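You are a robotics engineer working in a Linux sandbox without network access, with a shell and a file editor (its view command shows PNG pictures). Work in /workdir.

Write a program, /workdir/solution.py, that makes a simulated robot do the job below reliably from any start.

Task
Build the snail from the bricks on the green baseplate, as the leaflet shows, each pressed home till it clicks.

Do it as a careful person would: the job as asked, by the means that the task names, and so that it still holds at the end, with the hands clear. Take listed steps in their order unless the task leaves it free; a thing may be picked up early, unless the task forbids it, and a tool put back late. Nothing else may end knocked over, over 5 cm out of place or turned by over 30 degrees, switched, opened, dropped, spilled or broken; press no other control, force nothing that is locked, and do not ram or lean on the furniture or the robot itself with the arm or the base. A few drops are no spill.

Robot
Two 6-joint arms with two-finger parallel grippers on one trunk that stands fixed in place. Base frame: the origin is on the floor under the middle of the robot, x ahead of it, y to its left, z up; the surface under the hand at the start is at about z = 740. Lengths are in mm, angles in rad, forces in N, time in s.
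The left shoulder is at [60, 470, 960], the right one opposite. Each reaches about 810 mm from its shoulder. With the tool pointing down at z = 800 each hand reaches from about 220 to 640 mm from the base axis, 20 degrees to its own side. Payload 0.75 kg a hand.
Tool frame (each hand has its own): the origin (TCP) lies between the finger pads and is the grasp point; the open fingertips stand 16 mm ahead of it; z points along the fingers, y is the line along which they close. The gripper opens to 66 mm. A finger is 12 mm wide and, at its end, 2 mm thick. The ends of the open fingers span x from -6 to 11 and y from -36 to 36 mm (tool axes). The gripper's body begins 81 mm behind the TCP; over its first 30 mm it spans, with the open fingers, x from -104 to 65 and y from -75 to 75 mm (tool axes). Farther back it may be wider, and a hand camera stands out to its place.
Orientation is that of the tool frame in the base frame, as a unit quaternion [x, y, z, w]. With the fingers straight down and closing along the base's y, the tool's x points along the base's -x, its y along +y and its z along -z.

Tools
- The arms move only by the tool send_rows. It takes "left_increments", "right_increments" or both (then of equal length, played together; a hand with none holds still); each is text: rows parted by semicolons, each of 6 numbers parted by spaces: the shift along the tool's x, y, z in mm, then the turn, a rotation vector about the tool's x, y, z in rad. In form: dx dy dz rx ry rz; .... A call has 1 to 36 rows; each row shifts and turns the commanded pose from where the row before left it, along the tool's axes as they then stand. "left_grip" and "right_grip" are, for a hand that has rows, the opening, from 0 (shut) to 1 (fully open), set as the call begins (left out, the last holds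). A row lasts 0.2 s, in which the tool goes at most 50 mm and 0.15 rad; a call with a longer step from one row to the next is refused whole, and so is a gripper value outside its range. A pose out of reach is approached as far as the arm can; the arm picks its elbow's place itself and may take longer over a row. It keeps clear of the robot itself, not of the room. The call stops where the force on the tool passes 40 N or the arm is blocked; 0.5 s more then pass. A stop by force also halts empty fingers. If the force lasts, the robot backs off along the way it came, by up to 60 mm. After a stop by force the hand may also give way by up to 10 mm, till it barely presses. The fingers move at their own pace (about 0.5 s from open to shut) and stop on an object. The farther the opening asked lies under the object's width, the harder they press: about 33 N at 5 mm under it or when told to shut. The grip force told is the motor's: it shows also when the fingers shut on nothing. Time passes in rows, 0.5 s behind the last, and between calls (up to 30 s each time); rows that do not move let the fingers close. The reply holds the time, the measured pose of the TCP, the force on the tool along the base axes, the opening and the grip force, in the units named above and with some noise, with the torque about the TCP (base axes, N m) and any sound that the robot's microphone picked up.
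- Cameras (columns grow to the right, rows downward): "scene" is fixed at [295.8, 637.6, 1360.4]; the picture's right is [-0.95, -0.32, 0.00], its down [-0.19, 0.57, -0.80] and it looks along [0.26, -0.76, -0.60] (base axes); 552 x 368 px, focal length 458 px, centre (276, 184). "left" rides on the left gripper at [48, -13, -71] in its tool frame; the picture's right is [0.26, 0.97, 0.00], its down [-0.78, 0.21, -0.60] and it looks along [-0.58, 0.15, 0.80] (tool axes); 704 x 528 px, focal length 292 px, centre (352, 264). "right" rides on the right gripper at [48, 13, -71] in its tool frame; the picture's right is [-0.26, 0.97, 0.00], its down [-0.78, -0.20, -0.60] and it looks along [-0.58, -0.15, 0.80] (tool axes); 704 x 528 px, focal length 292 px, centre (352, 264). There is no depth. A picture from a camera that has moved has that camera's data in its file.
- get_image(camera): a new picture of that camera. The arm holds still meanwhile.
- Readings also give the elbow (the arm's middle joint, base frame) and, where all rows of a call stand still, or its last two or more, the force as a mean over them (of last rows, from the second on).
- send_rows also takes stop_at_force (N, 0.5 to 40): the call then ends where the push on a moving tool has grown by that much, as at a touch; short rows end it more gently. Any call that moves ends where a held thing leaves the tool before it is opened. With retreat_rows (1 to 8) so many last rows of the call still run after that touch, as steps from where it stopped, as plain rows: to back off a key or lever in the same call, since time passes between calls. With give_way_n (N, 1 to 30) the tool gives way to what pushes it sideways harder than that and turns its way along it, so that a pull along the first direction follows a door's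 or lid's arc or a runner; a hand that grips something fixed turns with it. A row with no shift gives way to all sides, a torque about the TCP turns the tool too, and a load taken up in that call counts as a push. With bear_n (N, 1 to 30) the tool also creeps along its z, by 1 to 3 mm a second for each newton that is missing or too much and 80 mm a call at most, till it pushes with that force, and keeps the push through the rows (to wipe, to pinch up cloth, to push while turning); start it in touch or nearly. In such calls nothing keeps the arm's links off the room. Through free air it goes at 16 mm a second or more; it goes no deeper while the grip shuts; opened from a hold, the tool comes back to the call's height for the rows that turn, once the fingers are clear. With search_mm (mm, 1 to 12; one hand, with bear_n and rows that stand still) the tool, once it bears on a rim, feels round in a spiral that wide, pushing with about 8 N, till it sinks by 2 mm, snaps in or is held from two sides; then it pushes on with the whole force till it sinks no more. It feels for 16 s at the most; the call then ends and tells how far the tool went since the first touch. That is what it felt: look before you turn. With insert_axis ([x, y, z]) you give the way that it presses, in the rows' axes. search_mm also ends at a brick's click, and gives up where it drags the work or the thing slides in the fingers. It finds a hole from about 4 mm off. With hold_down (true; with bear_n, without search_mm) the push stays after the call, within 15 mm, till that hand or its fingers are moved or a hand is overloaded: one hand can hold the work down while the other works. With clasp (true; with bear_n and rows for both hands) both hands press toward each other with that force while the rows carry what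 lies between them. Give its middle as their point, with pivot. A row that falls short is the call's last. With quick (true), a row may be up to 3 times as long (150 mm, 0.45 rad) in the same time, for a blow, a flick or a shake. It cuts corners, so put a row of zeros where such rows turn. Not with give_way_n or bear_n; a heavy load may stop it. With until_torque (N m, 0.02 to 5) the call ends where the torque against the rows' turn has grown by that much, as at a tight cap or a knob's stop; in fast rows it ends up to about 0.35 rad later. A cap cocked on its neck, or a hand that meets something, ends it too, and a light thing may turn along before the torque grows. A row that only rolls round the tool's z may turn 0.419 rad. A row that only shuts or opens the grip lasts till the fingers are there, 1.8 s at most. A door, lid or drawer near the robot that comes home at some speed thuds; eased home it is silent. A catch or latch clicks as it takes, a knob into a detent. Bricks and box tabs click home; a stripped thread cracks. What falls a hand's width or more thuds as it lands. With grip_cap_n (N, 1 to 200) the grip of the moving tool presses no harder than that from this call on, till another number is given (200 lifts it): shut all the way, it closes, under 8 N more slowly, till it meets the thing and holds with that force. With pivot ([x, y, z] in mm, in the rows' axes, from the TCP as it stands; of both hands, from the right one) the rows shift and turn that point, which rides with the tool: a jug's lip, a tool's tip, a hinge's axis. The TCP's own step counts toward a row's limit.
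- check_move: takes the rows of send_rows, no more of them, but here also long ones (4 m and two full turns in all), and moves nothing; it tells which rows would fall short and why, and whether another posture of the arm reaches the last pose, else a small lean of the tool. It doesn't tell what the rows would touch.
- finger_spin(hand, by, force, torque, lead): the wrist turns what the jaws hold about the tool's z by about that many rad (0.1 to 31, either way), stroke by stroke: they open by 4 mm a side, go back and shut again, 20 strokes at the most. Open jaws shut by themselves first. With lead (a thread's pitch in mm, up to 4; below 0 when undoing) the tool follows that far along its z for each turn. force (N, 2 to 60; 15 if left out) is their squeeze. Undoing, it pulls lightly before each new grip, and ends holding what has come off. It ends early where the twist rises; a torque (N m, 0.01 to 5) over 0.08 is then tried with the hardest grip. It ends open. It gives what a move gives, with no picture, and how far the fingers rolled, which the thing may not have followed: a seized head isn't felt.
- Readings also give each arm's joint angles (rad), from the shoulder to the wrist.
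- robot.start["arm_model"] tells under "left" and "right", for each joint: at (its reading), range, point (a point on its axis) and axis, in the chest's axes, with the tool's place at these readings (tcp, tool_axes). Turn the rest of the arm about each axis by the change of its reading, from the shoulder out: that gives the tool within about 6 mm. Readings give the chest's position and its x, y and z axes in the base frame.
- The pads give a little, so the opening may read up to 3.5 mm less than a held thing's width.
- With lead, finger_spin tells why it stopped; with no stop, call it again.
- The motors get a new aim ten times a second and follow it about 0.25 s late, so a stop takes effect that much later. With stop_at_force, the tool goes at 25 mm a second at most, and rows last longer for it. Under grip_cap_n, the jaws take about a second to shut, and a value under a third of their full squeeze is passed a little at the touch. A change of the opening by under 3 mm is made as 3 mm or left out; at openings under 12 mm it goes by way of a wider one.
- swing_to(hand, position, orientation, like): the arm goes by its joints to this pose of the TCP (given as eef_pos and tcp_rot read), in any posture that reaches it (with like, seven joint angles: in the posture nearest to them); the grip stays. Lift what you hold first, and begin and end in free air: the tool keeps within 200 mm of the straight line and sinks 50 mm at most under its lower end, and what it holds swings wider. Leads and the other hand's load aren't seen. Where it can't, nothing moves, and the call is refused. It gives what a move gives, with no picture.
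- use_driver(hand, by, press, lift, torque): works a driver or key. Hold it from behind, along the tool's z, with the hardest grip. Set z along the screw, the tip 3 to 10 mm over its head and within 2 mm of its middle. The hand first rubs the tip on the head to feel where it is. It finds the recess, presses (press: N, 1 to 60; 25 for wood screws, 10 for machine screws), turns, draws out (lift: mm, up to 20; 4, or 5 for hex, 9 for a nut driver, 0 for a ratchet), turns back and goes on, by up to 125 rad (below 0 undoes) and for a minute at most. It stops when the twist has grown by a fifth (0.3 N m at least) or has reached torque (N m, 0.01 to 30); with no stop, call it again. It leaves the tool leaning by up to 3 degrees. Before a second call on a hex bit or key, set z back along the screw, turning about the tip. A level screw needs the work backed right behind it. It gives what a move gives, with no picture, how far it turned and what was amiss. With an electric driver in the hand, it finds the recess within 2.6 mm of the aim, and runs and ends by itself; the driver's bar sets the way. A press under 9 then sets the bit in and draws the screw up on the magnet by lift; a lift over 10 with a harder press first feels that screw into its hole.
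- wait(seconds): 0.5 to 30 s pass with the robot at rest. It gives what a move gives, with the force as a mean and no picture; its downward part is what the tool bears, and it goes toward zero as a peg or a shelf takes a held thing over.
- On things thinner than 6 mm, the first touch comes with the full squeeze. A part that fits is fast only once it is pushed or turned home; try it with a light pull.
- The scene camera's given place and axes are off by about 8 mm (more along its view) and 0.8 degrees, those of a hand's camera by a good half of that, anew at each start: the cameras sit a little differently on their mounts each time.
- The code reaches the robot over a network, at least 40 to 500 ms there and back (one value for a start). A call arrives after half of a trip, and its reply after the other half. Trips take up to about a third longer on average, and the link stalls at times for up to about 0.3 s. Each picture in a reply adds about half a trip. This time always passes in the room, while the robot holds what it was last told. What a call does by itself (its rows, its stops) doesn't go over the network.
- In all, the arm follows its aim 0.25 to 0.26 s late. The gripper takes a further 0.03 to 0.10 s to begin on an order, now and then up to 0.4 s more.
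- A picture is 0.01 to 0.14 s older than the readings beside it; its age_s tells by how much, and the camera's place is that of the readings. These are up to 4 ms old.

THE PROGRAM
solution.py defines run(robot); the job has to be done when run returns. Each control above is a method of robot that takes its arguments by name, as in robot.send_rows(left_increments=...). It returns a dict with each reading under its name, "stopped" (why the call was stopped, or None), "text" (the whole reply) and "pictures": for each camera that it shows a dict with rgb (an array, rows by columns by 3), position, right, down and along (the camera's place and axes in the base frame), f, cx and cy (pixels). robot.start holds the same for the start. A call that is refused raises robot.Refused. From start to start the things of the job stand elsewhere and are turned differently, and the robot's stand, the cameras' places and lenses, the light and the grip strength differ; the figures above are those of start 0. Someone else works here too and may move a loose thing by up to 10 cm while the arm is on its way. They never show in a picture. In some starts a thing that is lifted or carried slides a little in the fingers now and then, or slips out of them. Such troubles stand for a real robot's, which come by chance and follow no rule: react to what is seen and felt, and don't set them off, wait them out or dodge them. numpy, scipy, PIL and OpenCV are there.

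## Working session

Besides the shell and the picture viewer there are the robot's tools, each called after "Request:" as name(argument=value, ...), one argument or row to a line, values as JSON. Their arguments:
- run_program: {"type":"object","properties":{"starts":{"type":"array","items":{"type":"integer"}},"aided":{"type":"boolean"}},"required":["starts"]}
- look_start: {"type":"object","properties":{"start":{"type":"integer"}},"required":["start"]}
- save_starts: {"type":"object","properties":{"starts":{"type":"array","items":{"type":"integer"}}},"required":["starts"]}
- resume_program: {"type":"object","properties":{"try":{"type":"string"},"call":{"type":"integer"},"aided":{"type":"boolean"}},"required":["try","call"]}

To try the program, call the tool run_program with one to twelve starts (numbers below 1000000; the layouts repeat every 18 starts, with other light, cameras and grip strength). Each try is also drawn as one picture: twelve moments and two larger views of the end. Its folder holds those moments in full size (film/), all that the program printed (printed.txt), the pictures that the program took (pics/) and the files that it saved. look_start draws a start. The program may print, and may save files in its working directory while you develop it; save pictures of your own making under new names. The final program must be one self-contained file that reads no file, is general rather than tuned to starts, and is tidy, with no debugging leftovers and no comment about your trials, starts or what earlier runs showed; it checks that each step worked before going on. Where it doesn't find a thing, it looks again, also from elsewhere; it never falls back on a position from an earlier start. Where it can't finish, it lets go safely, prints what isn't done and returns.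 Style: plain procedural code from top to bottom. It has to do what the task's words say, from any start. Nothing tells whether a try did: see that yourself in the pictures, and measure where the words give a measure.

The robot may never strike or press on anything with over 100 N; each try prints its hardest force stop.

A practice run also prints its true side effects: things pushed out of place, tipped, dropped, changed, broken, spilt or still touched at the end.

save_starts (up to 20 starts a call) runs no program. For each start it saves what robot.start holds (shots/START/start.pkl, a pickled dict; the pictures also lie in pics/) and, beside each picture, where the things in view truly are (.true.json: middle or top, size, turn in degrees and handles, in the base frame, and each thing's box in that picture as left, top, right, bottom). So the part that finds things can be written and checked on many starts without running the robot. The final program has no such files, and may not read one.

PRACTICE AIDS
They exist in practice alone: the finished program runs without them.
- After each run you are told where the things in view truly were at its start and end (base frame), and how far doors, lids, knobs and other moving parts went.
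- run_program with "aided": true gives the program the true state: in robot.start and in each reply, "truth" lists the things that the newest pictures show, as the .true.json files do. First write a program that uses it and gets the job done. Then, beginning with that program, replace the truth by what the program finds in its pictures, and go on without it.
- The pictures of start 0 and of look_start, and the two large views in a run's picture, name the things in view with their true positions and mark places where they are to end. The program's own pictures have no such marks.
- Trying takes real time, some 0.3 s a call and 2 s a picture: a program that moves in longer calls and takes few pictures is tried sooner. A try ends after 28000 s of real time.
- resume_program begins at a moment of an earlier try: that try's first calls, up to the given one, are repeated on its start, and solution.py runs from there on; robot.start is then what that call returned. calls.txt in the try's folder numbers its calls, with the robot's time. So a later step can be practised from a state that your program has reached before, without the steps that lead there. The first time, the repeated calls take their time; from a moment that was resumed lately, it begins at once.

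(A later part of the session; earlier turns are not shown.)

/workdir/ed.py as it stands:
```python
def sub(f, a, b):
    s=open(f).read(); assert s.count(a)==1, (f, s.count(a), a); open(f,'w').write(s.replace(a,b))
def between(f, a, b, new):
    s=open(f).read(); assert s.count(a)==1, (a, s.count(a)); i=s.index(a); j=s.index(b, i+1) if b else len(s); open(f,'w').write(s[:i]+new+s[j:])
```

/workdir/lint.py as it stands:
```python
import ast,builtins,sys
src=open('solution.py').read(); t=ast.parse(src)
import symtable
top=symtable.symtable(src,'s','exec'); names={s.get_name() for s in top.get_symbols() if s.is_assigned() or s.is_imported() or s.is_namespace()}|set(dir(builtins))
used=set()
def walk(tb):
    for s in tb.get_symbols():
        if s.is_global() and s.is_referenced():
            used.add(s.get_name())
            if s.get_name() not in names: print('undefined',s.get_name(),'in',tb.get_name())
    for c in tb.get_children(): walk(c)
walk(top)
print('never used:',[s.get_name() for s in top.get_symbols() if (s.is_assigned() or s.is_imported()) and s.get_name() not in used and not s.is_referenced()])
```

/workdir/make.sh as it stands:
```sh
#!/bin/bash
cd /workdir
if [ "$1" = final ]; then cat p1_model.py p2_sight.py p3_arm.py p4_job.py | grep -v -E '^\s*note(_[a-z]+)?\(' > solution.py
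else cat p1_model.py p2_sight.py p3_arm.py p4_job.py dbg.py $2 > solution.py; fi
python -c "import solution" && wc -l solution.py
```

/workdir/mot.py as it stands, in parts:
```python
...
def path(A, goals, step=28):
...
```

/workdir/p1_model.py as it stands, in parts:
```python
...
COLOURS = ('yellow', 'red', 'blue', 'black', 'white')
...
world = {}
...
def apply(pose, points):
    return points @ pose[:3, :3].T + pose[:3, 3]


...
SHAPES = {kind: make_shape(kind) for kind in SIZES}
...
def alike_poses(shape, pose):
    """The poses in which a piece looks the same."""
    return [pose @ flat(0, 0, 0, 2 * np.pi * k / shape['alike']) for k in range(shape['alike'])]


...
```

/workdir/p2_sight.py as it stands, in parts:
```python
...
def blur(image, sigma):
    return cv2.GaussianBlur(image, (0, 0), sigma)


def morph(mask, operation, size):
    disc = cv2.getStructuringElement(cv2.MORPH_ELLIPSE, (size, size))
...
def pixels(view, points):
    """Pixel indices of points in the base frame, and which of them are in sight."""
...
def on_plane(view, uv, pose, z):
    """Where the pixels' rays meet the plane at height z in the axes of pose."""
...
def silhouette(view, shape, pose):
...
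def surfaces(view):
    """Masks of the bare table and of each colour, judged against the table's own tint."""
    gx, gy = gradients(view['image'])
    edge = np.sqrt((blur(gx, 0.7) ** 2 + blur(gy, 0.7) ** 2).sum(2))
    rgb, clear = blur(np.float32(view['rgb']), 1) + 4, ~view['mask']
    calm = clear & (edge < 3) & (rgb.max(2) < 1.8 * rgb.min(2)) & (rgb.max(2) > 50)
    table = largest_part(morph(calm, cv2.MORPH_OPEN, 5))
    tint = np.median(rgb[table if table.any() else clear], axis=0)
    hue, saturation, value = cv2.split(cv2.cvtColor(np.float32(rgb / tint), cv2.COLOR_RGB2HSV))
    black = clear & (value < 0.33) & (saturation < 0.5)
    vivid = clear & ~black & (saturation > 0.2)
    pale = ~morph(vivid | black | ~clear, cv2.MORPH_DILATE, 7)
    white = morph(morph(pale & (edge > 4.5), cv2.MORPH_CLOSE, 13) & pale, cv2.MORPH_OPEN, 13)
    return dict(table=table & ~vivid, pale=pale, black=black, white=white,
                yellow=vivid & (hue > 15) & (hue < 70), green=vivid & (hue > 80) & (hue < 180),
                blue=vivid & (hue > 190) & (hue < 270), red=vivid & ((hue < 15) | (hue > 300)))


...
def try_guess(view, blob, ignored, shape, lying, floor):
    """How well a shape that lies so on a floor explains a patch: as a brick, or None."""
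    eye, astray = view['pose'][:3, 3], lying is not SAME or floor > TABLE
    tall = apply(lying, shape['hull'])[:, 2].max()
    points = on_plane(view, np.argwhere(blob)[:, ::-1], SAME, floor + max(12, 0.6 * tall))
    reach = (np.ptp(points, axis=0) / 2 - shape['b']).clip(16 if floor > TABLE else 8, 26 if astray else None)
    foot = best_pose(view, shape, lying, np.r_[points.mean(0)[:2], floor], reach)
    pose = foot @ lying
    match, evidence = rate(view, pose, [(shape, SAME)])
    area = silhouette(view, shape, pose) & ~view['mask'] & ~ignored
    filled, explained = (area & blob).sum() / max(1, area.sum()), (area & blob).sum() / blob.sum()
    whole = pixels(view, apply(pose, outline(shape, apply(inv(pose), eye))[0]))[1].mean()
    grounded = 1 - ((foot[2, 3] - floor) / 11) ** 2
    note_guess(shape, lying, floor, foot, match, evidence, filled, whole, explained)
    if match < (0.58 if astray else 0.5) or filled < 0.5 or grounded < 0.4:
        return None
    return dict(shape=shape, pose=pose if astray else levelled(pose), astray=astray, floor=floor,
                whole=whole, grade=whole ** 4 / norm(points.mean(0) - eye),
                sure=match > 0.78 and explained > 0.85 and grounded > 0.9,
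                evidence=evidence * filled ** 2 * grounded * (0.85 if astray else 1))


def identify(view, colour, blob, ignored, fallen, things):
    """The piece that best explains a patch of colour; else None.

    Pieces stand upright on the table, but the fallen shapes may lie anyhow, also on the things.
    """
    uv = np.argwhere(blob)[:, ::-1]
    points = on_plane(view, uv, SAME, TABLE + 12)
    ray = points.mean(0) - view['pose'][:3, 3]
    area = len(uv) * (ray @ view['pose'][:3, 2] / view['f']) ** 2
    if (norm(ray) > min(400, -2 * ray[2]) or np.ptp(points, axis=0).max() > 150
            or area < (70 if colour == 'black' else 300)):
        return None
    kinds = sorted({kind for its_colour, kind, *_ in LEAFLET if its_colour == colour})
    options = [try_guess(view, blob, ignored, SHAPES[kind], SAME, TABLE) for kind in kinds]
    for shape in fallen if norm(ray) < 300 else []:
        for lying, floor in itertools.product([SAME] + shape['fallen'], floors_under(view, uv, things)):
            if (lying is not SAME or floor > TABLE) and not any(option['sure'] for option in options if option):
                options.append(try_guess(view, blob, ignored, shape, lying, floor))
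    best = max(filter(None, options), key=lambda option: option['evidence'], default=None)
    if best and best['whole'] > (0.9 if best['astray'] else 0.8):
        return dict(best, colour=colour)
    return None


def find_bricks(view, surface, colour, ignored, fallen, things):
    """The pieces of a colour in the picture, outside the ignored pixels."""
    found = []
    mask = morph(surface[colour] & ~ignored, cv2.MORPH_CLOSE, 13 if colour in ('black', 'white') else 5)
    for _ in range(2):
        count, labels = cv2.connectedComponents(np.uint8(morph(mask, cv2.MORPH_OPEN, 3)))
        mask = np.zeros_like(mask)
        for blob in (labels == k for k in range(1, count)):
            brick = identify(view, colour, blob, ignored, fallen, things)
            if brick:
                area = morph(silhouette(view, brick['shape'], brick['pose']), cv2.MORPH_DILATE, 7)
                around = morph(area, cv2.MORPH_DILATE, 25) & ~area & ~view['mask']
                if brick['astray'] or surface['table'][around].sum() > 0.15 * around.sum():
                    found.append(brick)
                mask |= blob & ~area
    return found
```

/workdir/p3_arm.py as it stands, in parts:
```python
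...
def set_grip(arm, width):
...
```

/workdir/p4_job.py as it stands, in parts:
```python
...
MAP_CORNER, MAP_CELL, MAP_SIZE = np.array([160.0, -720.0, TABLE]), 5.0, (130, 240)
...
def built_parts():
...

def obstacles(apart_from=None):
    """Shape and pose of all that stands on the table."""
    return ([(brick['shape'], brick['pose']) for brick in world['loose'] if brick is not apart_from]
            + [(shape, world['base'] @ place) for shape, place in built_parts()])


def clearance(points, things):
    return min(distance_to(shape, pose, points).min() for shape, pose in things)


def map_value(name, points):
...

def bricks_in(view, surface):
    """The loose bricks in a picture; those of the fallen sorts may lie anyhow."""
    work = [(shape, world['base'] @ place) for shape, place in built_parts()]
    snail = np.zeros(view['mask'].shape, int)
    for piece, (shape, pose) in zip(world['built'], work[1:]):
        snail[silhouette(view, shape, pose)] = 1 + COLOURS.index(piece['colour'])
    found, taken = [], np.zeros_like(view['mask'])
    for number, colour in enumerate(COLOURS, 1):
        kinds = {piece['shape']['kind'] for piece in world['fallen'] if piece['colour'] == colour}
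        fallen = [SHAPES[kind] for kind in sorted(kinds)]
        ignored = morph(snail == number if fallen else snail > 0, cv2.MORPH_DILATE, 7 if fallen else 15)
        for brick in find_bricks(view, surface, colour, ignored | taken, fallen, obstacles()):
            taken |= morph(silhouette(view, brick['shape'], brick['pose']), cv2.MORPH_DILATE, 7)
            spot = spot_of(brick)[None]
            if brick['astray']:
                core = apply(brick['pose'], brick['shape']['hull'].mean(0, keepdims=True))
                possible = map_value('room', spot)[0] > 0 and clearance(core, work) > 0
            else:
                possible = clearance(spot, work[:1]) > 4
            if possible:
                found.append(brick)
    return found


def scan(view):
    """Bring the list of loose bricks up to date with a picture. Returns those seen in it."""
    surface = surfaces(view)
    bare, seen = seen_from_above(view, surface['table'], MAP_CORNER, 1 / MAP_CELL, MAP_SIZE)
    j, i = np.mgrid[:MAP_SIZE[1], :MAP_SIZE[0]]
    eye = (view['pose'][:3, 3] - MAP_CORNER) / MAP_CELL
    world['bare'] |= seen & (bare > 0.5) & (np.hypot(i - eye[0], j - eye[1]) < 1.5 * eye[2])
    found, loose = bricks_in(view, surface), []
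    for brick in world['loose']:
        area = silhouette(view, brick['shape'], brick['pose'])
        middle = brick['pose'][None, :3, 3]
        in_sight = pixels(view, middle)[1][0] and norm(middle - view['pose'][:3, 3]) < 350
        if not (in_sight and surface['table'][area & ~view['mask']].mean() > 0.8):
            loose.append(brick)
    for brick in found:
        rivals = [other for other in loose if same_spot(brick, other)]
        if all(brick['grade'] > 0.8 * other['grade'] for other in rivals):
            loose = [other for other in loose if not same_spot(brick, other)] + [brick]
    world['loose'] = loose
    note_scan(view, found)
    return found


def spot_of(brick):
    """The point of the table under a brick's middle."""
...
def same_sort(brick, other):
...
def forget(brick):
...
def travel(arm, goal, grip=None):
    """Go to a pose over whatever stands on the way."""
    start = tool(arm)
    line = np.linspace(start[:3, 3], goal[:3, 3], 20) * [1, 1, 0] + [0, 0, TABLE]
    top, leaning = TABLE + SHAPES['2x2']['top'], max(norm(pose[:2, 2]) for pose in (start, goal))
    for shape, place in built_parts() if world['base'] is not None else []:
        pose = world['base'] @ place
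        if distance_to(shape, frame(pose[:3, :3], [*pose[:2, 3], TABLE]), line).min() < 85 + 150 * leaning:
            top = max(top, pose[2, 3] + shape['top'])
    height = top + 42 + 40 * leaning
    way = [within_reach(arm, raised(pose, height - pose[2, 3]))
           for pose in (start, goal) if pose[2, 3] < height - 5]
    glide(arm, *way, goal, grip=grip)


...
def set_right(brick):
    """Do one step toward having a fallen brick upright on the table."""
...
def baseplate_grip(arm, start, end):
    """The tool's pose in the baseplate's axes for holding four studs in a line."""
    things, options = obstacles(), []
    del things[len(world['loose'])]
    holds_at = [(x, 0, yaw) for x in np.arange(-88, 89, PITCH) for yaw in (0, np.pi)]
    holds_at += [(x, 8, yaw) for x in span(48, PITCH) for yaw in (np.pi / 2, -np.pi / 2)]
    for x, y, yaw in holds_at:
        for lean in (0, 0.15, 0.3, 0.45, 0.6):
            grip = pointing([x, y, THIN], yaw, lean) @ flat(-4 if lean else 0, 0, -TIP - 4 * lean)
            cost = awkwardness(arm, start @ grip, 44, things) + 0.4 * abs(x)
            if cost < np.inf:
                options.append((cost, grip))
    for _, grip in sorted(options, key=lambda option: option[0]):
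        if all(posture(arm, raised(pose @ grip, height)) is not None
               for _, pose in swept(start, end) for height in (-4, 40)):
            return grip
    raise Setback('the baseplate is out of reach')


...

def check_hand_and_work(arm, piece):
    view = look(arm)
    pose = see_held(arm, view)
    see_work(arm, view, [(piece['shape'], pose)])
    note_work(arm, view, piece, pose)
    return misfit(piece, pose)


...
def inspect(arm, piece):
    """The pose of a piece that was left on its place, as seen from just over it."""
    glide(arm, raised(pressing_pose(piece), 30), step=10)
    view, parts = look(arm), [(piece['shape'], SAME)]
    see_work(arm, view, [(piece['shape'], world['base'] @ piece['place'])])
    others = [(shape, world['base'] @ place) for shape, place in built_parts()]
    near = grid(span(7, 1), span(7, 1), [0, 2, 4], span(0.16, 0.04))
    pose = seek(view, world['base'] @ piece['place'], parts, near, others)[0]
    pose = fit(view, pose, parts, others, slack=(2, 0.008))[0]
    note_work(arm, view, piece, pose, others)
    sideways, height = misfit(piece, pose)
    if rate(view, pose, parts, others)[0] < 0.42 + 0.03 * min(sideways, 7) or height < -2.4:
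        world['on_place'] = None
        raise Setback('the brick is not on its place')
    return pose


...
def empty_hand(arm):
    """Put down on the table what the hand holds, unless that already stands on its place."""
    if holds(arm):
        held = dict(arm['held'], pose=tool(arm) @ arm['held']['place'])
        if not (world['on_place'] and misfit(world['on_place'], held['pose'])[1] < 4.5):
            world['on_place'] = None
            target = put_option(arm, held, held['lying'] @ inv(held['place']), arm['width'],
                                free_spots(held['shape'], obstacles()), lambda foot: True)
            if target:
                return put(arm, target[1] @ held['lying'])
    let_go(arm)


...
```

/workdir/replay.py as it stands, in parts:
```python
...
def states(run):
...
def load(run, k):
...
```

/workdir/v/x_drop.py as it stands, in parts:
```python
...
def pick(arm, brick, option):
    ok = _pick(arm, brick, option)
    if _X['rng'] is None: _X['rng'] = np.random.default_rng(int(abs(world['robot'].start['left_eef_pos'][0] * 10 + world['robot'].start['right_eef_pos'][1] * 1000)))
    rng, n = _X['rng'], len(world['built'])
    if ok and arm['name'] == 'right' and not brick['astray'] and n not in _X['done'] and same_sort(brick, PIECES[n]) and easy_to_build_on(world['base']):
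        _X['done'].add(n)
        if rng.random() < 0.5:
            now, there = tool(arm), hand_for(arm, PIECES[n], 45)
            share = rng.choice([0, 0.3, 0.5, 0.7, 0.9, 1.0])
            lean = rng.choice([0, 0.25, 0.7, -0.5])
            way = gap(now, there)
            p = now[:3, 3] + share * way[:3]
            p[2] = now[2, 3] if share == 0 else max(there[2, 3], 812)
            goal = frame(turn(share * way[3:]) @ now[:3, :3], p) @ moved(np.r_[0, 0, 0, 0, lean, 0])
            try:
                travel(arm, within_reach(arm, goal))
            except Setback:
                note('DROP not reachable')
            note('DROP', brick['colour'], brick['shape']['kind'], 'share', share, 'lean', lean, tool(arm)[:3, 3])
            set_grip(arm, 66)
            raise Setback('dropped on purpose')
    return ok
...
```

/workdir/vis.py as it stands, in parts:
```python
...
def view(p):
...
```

View /workdir/v/a.jpg

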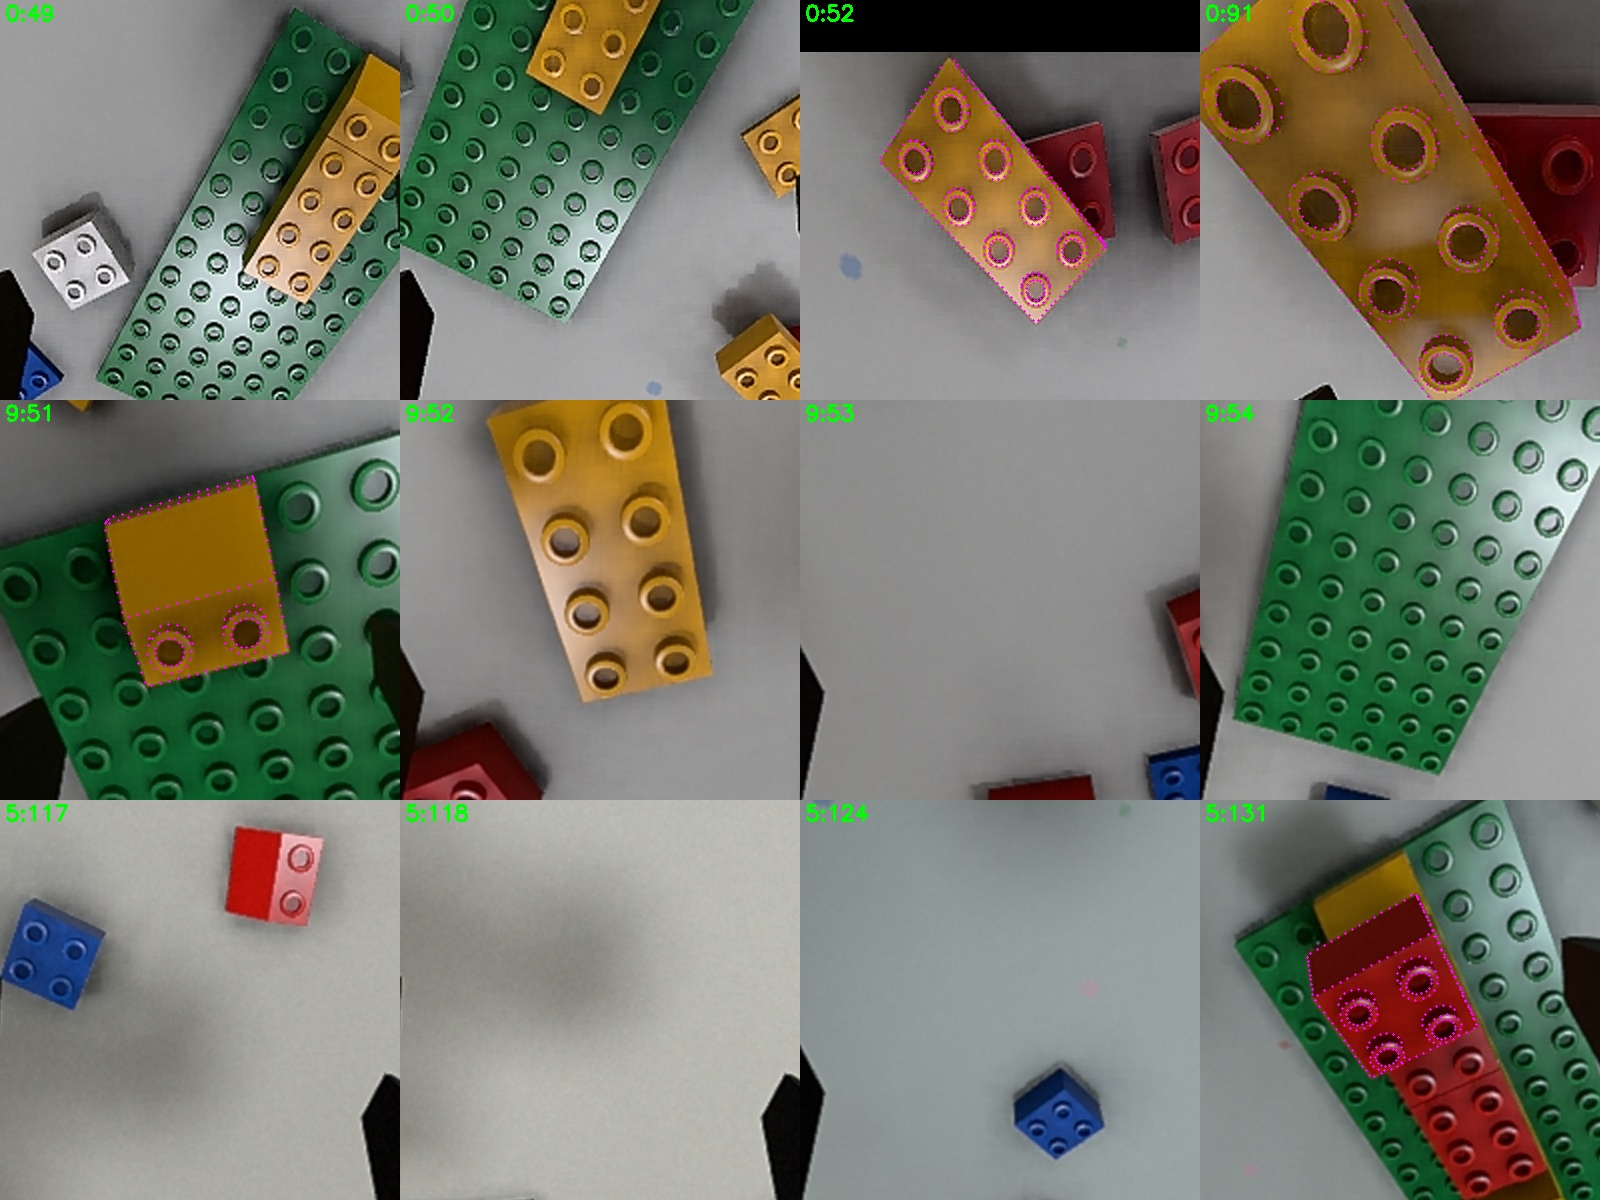

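```bash
cd /workdir; cat > v/e9.py <<'EOF'
import sys; sys.path.insert(0, '/workdir')
from ed import sub, between
f = 'p4_job.py'
between(f, "def bricks_in", "def scan", '''def could_be(brick):
    """Whether a loose brick can be where it seems: over the table, and not inside the work."""
    spot = spot_of(brick)[None]
    if not brick['astray']:
        return clearance(spot, work()[:1]) > 4
    core = apply(brick['pose'], brick['shape']['hull'].mean(0, keepdims=True))
    return map_value('room', spot)[0] > 0 and clearance(core, work()) > 0


def bricks_in(view, surface):
    """The loose bricks in a picture; those of the fallen sorts may lie anyhow."""
    snail = np.zeros(view['mask'].shape, int)
    for piece, (shape, pose) in zip(world['built'], work()[1:]):
        snail[silhouette(view, shape, pose)] = 1 + COLOURS.index(piece['colour'])
    found, taken = [], np.zeros_like(view['mask'])
    for number, colour in enumerate(COLOURS, 1):
        kinds = {piece['shape']['kind'] for piece in world['fallen'] if piece['colour'] == colour}
        fallen = [SHAPES[kind] for kind in sorted(kinds)]
        ignored = morph(snail == number if fallen else snail > 0, cv2.MORPH_DILATE, 7 if fallen else 15)
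        for brick in find_bricks(view, surface, colour, ignored | taken, fallen, obstacles()):
            taken |= morph(silhouette(view, brick['shape'], brick['pose']), cv2.MORPH_DILATE, 7)
            found.append(brick)
    return [brick for brick in found if could_be(brick)]


''')
between(f, "def obstacles", "def clearance", '''def work():
    """Shape and pose of the baseplate and of what is built on it."""
    return [(shape, world['base'] @ place) for shape, place in built_parts()]


def obstacles(apart_from=None):
    """Shape and pose of all that stands on the table."""
    return work() + [(brick['shape'], brick['pose']) for brick in world['loose'] if brick is not apart_from]


''')
sub(f, """    things, options = obstacles(), []
    del things[len(world['loose'])]
""", """    things, options = obstacles()[1:], []
""")
sub(f, "    others = [(shape, world['base'] @ place) for shape, place in built_parts()]\n", "    others = work()\n")
sub(f, """    for shape, place in built_parts() if world['base'] is not None else []:
        pose = world['base'] @ place
""", """    for shape, pose in work() if world['base'] is not None else []:
""")
sub(f, """        if brick['astray']:
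            set_right(brick)
            return False
""", """        if brick['astray']:
            if not could_be(brick):
                forget(brick)
            elif same_sort(brick, piece) and stands_near_place(piece, brick['pose']):
                forget(brick)
                world['on_place'] = piece
            else:
                set_right(brick)
            return False
""")
sub(f, "def check_hand_and_work", '''def stands_near_place(piece, pose):
    return any(sideways < 5 and height < 7
               for sideways, height in (misfit(piece, alike) for alike in alike_poses(piece['shape'], pose)))


def check_hand_and_work''')
sub(f, "if not (world['on_place'] and misfit(world['on_place'], held['pose'])[1] < 4.5):", "if not (world['on_place'] and stands_near_place(world['on_place'], held['pose'])):")
sub('v/x_drop.py', "            set_grip(arm, 66)\n", "            set_grip(arm, 66); set_grip(arm, 0)\n")
EOF
python v/e9.py; ./make.sh dev; python lint.py; python v/t_fall.py 31 9:53 -f -v;  python v/t_fall.py 31 $(for k in $(seq 54 70); do echo 9:$k; done) -f | grep '\*'
```

```text
2058 solution.py
never used: ['make_shape']
9 53 2.3s 
     2x3 [0. 0. 1.] 740.0 [ 484. -415.  740.] 0.69 117.43 0.99 1.00 0.96
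     2x3 [0. 0. 1.] 740.0 [ 545. -343.  740.] 0.62 92.16 1.00 1.00 0.83
     2x3 [0. 0. 1.] 740.0 [ 398. -343.  740.] 0.75 89.06 1.00 0.58 0.95
     plate [0. 0. 1.] 740.0 [ 468. -349.  740.] 0.69 85.10 0.96 1.00 0.96
     2x2 [0. 0. 1.] 740.0 [ 391. -346.  739.] 0.73 57.18 1.00 0.55 0.67
     2x2 [0. 0. 1.] 740.0 [ 482. -407.  740.] 0.58 56.51 0.99 1.00 0.65
     slope [0. 0. 1.] 740.0 [ 391. -346.  739.] 0.67 51.26 1.00 0.77 0.66
```

```bash
cd /workdir; python - <<'EOF'
import replay, cv2, numpy as np, solution as S
T=[]
for k in (53,54,56,57,58,59):
    arm,view=replay.load('runs/031_start9',k)
    S.world['room'] = np.full(S.MAP_SIZE[::-1], 50.)
    G=[]; S.note_guess=lambda *a:G.append(a)
    sf=S.surfaces(view); f=S.bricks_in(view,sf)
    print(k,[ (p['colour'],p['shape']['kind']) for p in S.world['fallen']], len(S.world['built']))
    for g in sorted([g for g in G if np.hypot(g[3][0,3]-345,g[3][1,3]+290)<70], key=lambda g:-g[5]*g[6]**2)[:3]: print('    ', g[0]['kind'], np.round(g[1][2, :3], 1), g[2], np.round(g[3][:3, 3]), *('%.2f' % x for x in g[4:]))
    im=view['rgb'][...,::-1].copy(); im[S.morph(sf['yellow'],cv2.MORPH_GRADIENT,3)]=(255,0,255); T.append(im)
cv2.imwrite('v/a.jpg', cv2.resize(np.vstack([np.hstack(T[i:i+3]) for i in (0,3)]),None,fx=.7,fy=.7,interpolation=cv2.INTER_AREA))
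EOF
```

```text
53 [('yellow', '2x4'), ('yellow', '2x4')] 1
54 [('yellow', '2x4'), ('yellow', '2x4')] 1
56 [('yellow', '2x4'), ('yellow', '2x4')] 1
57 [('yellow', '2x4'), ('yellow', '2x4')] 1
     plate [0. 0. 1.] 740.0 [ 338. -242.  740.] 0.79 112.85 0.99 0.99 0.92
     2x2 [0. 0. 1.] 740.0 [ 341. -245.  736.] 0.69 93.11 0.84 0.98 0.98
     2x3 [0. 0. 1.] 740.0 [ 349. -240.  737.] 0.64 73.74 0.74 0.72 0.98
58 [('yellow', '2x4'), ('yellow', '2x4')] 1
     plate [0. 0. 1.] 740.0 [ 338. -244.  740.] 0.82 58.92 1.00 0.49 0.95
     2x2 [0. 0. 1.] 740.0 [ 342. -244.  738.] 0.71 49.66 0.85 0.50 0.99
     slope [0. 0. 1.] 740.0 [ 342. -243.  739.] 0.61 35.25 0.84 0.66 0.98
59 [('yellow', '2x4'), ('yellow', '2x4')] 1
```

View /workdir/v/a.jpg

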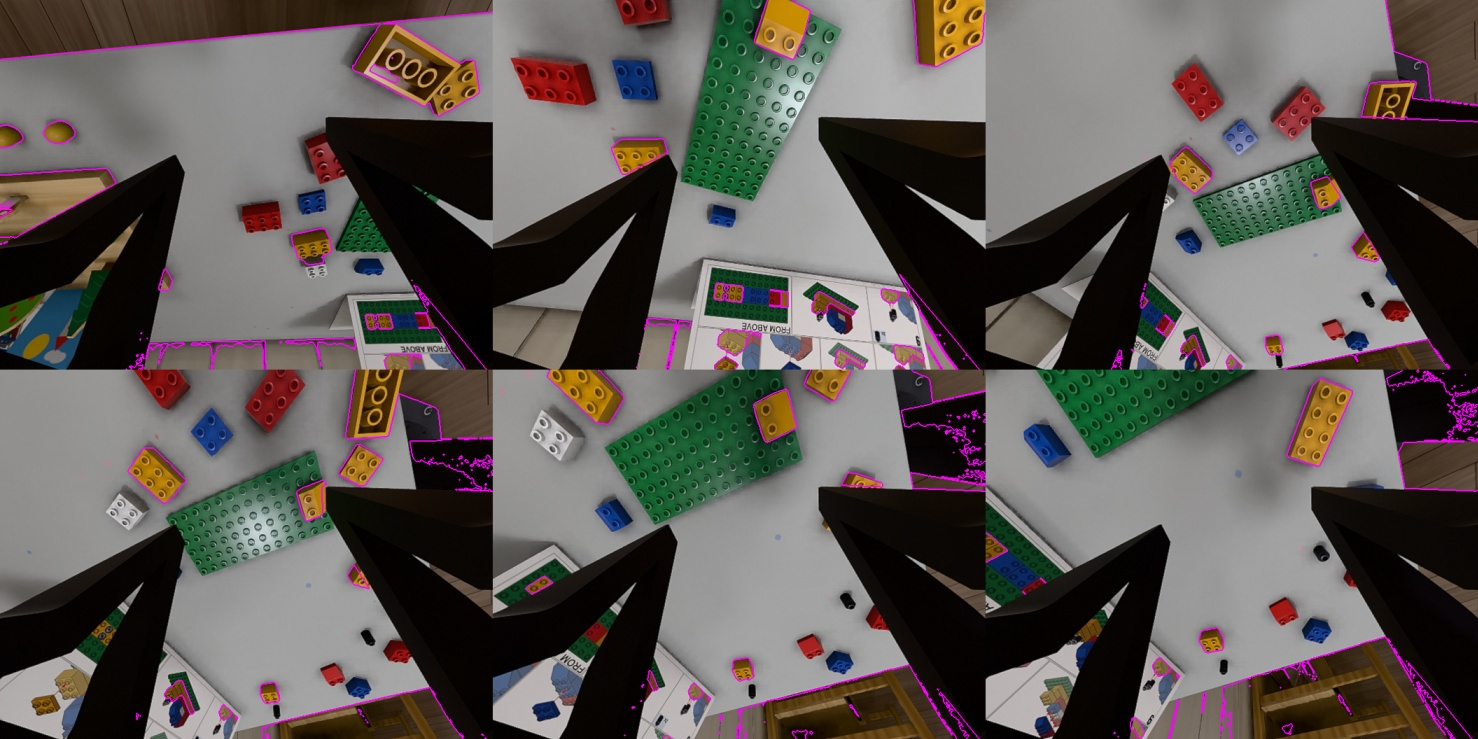

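```bash
cd /workdir; python - <<'EOF'
import replay, cv2, numpy as np, solution as S
for run,s in [(31,9),(31,0),(31,2),(31,5),(31,10),(31,13),(30,36),(30,20),(30,21),(30,26),(30,29),(30,30),(30,33),(30,34),(30,22),(30,23)]:
    A=[];B=[]
    for k in range(17,60,3):
        arm,view=replay.load('runs/%03d_start%d'%(run,s),k)
        if arm['held']: continue
        sf=S.surfaces(view); rgb=S.blur(np.float32(view['rgb']),1)+4; tint=np.median(rgb[sf['table']],axis=0)
        hsv=cv2.cvtColor(np.float32(rgb/tint),cv2.COLOR_RGB2HSV)
        br=np.zeros_like(sf['yellow'])
        for b in S.world['loose']:
            if b['colour']=='yellow': br|=S.silhouette(view,b['shape'],b['pose'])
        A.append(hsv[S.morph(br&sf['yellow'],cv2.MORPH_ERODE,5)])
        v,u=np.nonzero(S.morph(sf['yellow'],cv2.MORPH_ERODE,5)); P=S.on_plane(view,np.c_[u,v],S.SAME,740)
        m=P[:,0]<230; B.append(hsv[v[m],u[m]])
    A=np.vstack(A);B=np.vstack(B); q=lambda X,c,p:np.round(np.percentile(X[:,c],p),2) if len(X) else None
    print(s,'brick hue',q(A,0,[5,95]),'sat',q(A,1,[5,20,50]),'| floor hue',q(B,0,[5,95]),'sat',q(B,1,[50,90,99]),'val',q(B,2,[50,95]))
EOF
```

```text
9 brick hue [32.34 41.69] sat [0.5  0.73 0.87] | floor hue [22.11 29.36] sat [0.39 0.57 0.64] val [0.52 0.66]
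0 brick hue [32.33 41.86] sat [0.61 0.78 0.89] | floor hue [21.51 31.5 ] sat [0.44 0.74 0.85] val [0.44 0.67]
2 brick hue [33.03 41.83] sat [0.54 0.78 0.89] | floor hue [24.2  31.11] sat [0.38 0.63 0.71] val [0.49 0.67]
5 brick hue [34.13 41.87] sat [0.62 0.81 0.9 ] | floor hue [25.46 37.38] sat [0.41 0.61 0.66] val [0.45 0.6 ]
10 brick hue [30.81 41.11] sat [0.49 0.76 0.88] | floor hue [24.57 28.6 ] sat [0.39 0.45 0.47] val [0.46 0.55]
13 brick hue [36.16 42.3 ] sat [0.7  0.85 0.92] | floor hue [27.74 51.19] sat [0.58 0.6  0.61] val [0.09 0.1 ]
36 brick hue [36.16 42.29] sat [0.77 0.88 0.93] | floor hue [22.66 33.48] sat [0.56 0.8  0.85] val [0.14 1.61]
20 brick hue [35.74 42.41] sat [0.73 0.84 0.92] | floor hue None sat None val None
21 brick hue [32.67 41.95] sat [0.49 0.76 0.87] | floor hue [21.55 28.65] sat [0.35 0.64 0.76] val [0.53 0.67]
26 brick hue [37.18 42.12] sat [0.75 0.86 0.92] | floor hue [24.48 27.61] sat [0.39 0.42 0.44] val [0.47 0.53]
29 brick hue [34.43 41.94] sat [0.58 0.77 0.91] | floor hue [23.23 31.32] sat [0.45 0.63 0.69] val [0.44 0.62]
30 brick hue [34.62 41.7 ] sat [0.63 0.79 0.9 ] | floor hue [26.46 29.91] sat [0.32 0.42 0.72] val [0.51 1.13]
33 brick hue [32.69 41.69] sat [0.54 0.74 0.9 ] | floor hue [21.55 32.05] sat [0.37 0.56 0.61] val [0.59 0.68]
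34 brick hue [34.48 41.93] sat [0.57 0.76 0.89] | floor hue [23.97 33.43] sat [0.5  0.74 0.82] val [0.41 0.56]
22 brick hue [31.68 41.89] sat [0.48 0.75 0.88] | floor hue [24.26 31.35] sat [0.28 0.56 0.83] val [0.64 0.71]
23 brick hue [31.49 41.37] sat [0.48 0.66 0.82] | floor hue [19.69 29.4 ] sat [0.4  0.71 0.78] val [0.54 0.79]
```

```bash
cd /workdir; cat > v/e10.py <<'EOF'
import sys; sys.path.insert(0, '/workdir')
from ed import sub, between
f = 'p2_sight.py'
sub(f, "    return dict(table=table & ~vivid, pale=pale, black=black, white=white,\n", "    gold = morph(morph(vivid & (hue > 33) & (saturation > 0.66), cv2.MORPH_OPEN, 3), cv2.MORPH_CLOSE, 17)\n    return dict(table=table & ~vivid, pale=pale, black=black, white=white, gold=gold,\n")
sub(f, "                mask |= blob & ~area\n", "                mask |= blob & ~area\n            elif colour == 'yellow' and surface['gold'][blob].mean() < 0.6:\n                mask |= blob & surface['gold']\n")
sub(f, '''    """The pieces of a colour in the picture, outside the ignored pixels."""''', '''    """The pieces of a colour in the picture, outside the ignored pixels.

    A second round takes up what is left of a patch, or the gold in one that runs into wood.
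    """''')
EOF
python v/e10.py; ./make.sh dev; python v/t_fall.py 31 9:53 9:56 9:57 -f; cat > v/t_reg.py <<'EOF'
"""Old against new brick finder on run-030 views (no fallen sorts)."""
import sys, time, importlib.util; sys.path.insert(0, '/workdir')
import numpy as np, replay, solution as S
from multiprocessing import Pool
src = ''.join(open('/workdir/old/r030/' + f).read() for f in ('p1_model.py', 'p2_sight.py', 'p3_arm.py', 'p4_job.py'))
O = {}; exec(src, O)
for n in ('note', 'note_map', 'note_loose'): O[n] = lambda *a: None
def job(a):
    run, k = a
    arm, view = replay.load(run, k)
    if S.world['base'] is None: return None
    known = list(S.world['loose'])
    new = S.bricks_in(view, S.surfaces(view))
    O['world'].clear(); O['world'].update(S.world, loose=[], built=O['PIECES'][:len(S.world['built'])])
    old = O['scan'](view)
    d = lambda b: '%s %s %s' % (b['colour'], b['shape']['kind'], np.round(b['pose'][:2, 3]))
    same = lambda a, b, r=3: a['colour'] == b['colour'] and a['shape']['kind'] == b['shape']['kind'] and np.linalg.norm((a['pose'] - b['pose'])[:2, 3]) < r
    tag = lambda b: d(b) + ('(known)' if any(same(b, o, 15) for o in known) else '')
    return run[-7:], k, len(old), len(new), ['-' + tag(b) for b in old if not any(same(b, o) for o in new)] + ['+' + tag(b) for b in new if not any(same(b, o) for o in old)]
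if __name__ == '__main__':
    jobs = []
    for s in (36, 20, 21, 26, 29, 30, 33, 34, 22, 23):
        run = 'runs/030_start%d' % s
        L, _ = replay.states(run)
        ks = [k for k in range(16, len(L)) if L[k]['width'] > 60 and not L[k]['world'][L[k]['arm']]['held']]
        jobs += [(run, k) for k in ks[1::3]]
    with Pool(2) as p: R = [r for r in p.map(job, jobs) if r]
    print(len(R), 'views; old', sum(r[2] for r in R), 'new', sum(r[3] for r in R))
    for r in R:
        if r[4]: print(r[0], r[1], *r[4], sep=' | ')
EOF
OMP_NUM_THREADS=1 timeout 570 python v/t_reg.py
```

```text
2064 solution.py
9 53 5.0s 
9 56 4.8s 
9 57 1.9s 
131 views; old 279 new 279
start29 | 41 | +red 2x2 [295.  38.]
start23 | 94 | -yellow 2x2 [ 406. -413.]
```

```bash
cd /workdir; python - <<'EOF'
import replay, cv2, numpy as np, solution as S
for run,k,c in (('runs/031_start9',53,(330,-300)),('runs/031_start9',56,(330,-300)),('runs/030_start23',94,(406,-413)),('runs/030_start29',41,(295,38))):
    arm,view=replay.load(run,k)
    S.world['room'] = np.full(S.MAP_SIZE[::-1], 50.)
    G=[]; S.note_guess=lambda *a:G.append(a)
    sf=S.surfaces(view); f=S.bricks_in(view,sf)
    print(run,k,[(b['colour'],b['shape']['kind'],np.round(b['pose'][:2,3])) for b in S.world['loose'] if np.hypot(*(b['pose'][:2,3]-c))<70])
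    for g in sorted([g for g in G if np.hypot(g[3][0,3]-c[0],g[3][1,3]-c[1])<60], key=lambda g:-g[5]*g[6]**2)[:4]: print('    ', g[0]['kind'], np.round(g[1][2, :3], 1), g[2], np.round(g[3][:3, 3]), *('%.2f' % x for x in g[4:]))
EOF
```

```text
runs/031_start9 53 [('yellow', 'plate', array([ 340., -240.]))]
     plate [0. 0. 1.] 740.0 [ 340. -241.  741.] 0.72 94.91 0.84 1.00 0.49
     2x2 [0. 0. 1.] 740.0 [ 338. -249.  736.] 0.65 82.40 0.64 1.00 0.54
     2x4 [-0.  0. -1.] 740.0 [ 316. -297.  742.] 0.94 214.87 0.36 1.00 0.57
     2x4 [-0.3  0.  -0.9] 740.0 [ 313. -304.  734.] 0.94 214.28 0.36 1.00 0.57
runs/031_start9 56 [('yellow', 'plate', array([ 340., -240.]))]
     2x4 [-0.3  0.  -0.9] 740.0 [ 322. -300.  741.] 0.86 101.48 0.83 0.57 0.99
     2x3 [0. 0. 1.] 740.0 [ 310. -304.  739.] 0.51 41.25 0.92 0.67 0.93
     2x4 [0. 1. 0.] 740.0 [ 318. -304.  743.] 0.49 31.42 0.85 0.56 0.90
     2x4 [-0.7  0.  -0.7] 740.0 [ 316. -316.  742.] 0.55 26.90 0.88 0.82 0.97
runs/030_start23 94 [('yellow', '2x3', array([ 399., -415.]))]
     2x3 [0. 0. 1.] 740.0 [ 398. -415.  741.] 0.84 112.61 1.00 0.60 0.89
     2x2 [0. 0. 1.] 740.0 [ 406. -413.  741.] 0.84 112.28 1.00 0.82 0.89
     plate [0. 0. 1.] 740.0 [ 407. -421.  742.] 0.72 76.02 1.00 0.86 0.71
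     slope [0. 0. 1.] 740.0 [ 406. -413.  741.] 0.77 72.06 1.00 0.84 0.89
runs/030_start29 41 [('red', '2x3', array([296.,  31.]))]
     2x2 [0. 0. 1.] 740.0 [295.  38. 740.] 0.78 110.68 1.00 0.96 0.91
     2x3 [0. 0. 1.] 740.0 [287.  39. 740.] 0.72 98.03 0.89 0.69 0.91
     slope [0. 0. 1.] 740.0 [295.  37. 740.] 0.66 62.78 1.00 0.98 0.67
```

```bash
cd /workdir; cat > v/e11.py <<'EOF'
import sys; sys.path.insert(0, '/workdir')
from ed import sub, between
f = 'p2_sight.py'
sub(f, "cv2.MORPH_OPEN, 3), cv2.MORPH_CLOSE, 17)", "cv2.MORPH_OPEN, 3), cv2.MORPH_DILATE, 25)")
sub(f, """    if best and best['whole'] > (0.9 if best['astray'] else 0.8):
        return dict(best, colour=colour)
    return None
""", """    if not best or best['whole'] < (0.9 if best['astray'] else 0.8):
        return None
    cut_off = (morph(blob, cv2.MORPH_DILATE, 5) & view['mask']).any() or blob[0].any() or blob[:, [0, -1]].any()
    return dict(best, colour=colour, grade=best['whole'] ** 4 / norm(ray) / (3 if cut_off else 1))
""")
sub(f, "whole=whole, grade=whole ** 4 / norm(points.mean(0) - eye),\n                sure=", "whole=whole, sure=")
EOF
python v/e11.py; ./make.sh dev; python v/t_fall.py 31 9:53 9:56 9:57 -f; ./make.sh dev v/x_drop.py; python lint.py
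```

```text
2064 solution.py
9 53 5.8s yellow 2x4 [ 317. -298.] z765 up[-0.  0. -1.] m0.94 ev144*
9 56 4.2s 
9 57 1.8s 
2097 solution.py
never used: ['make_shape']
```

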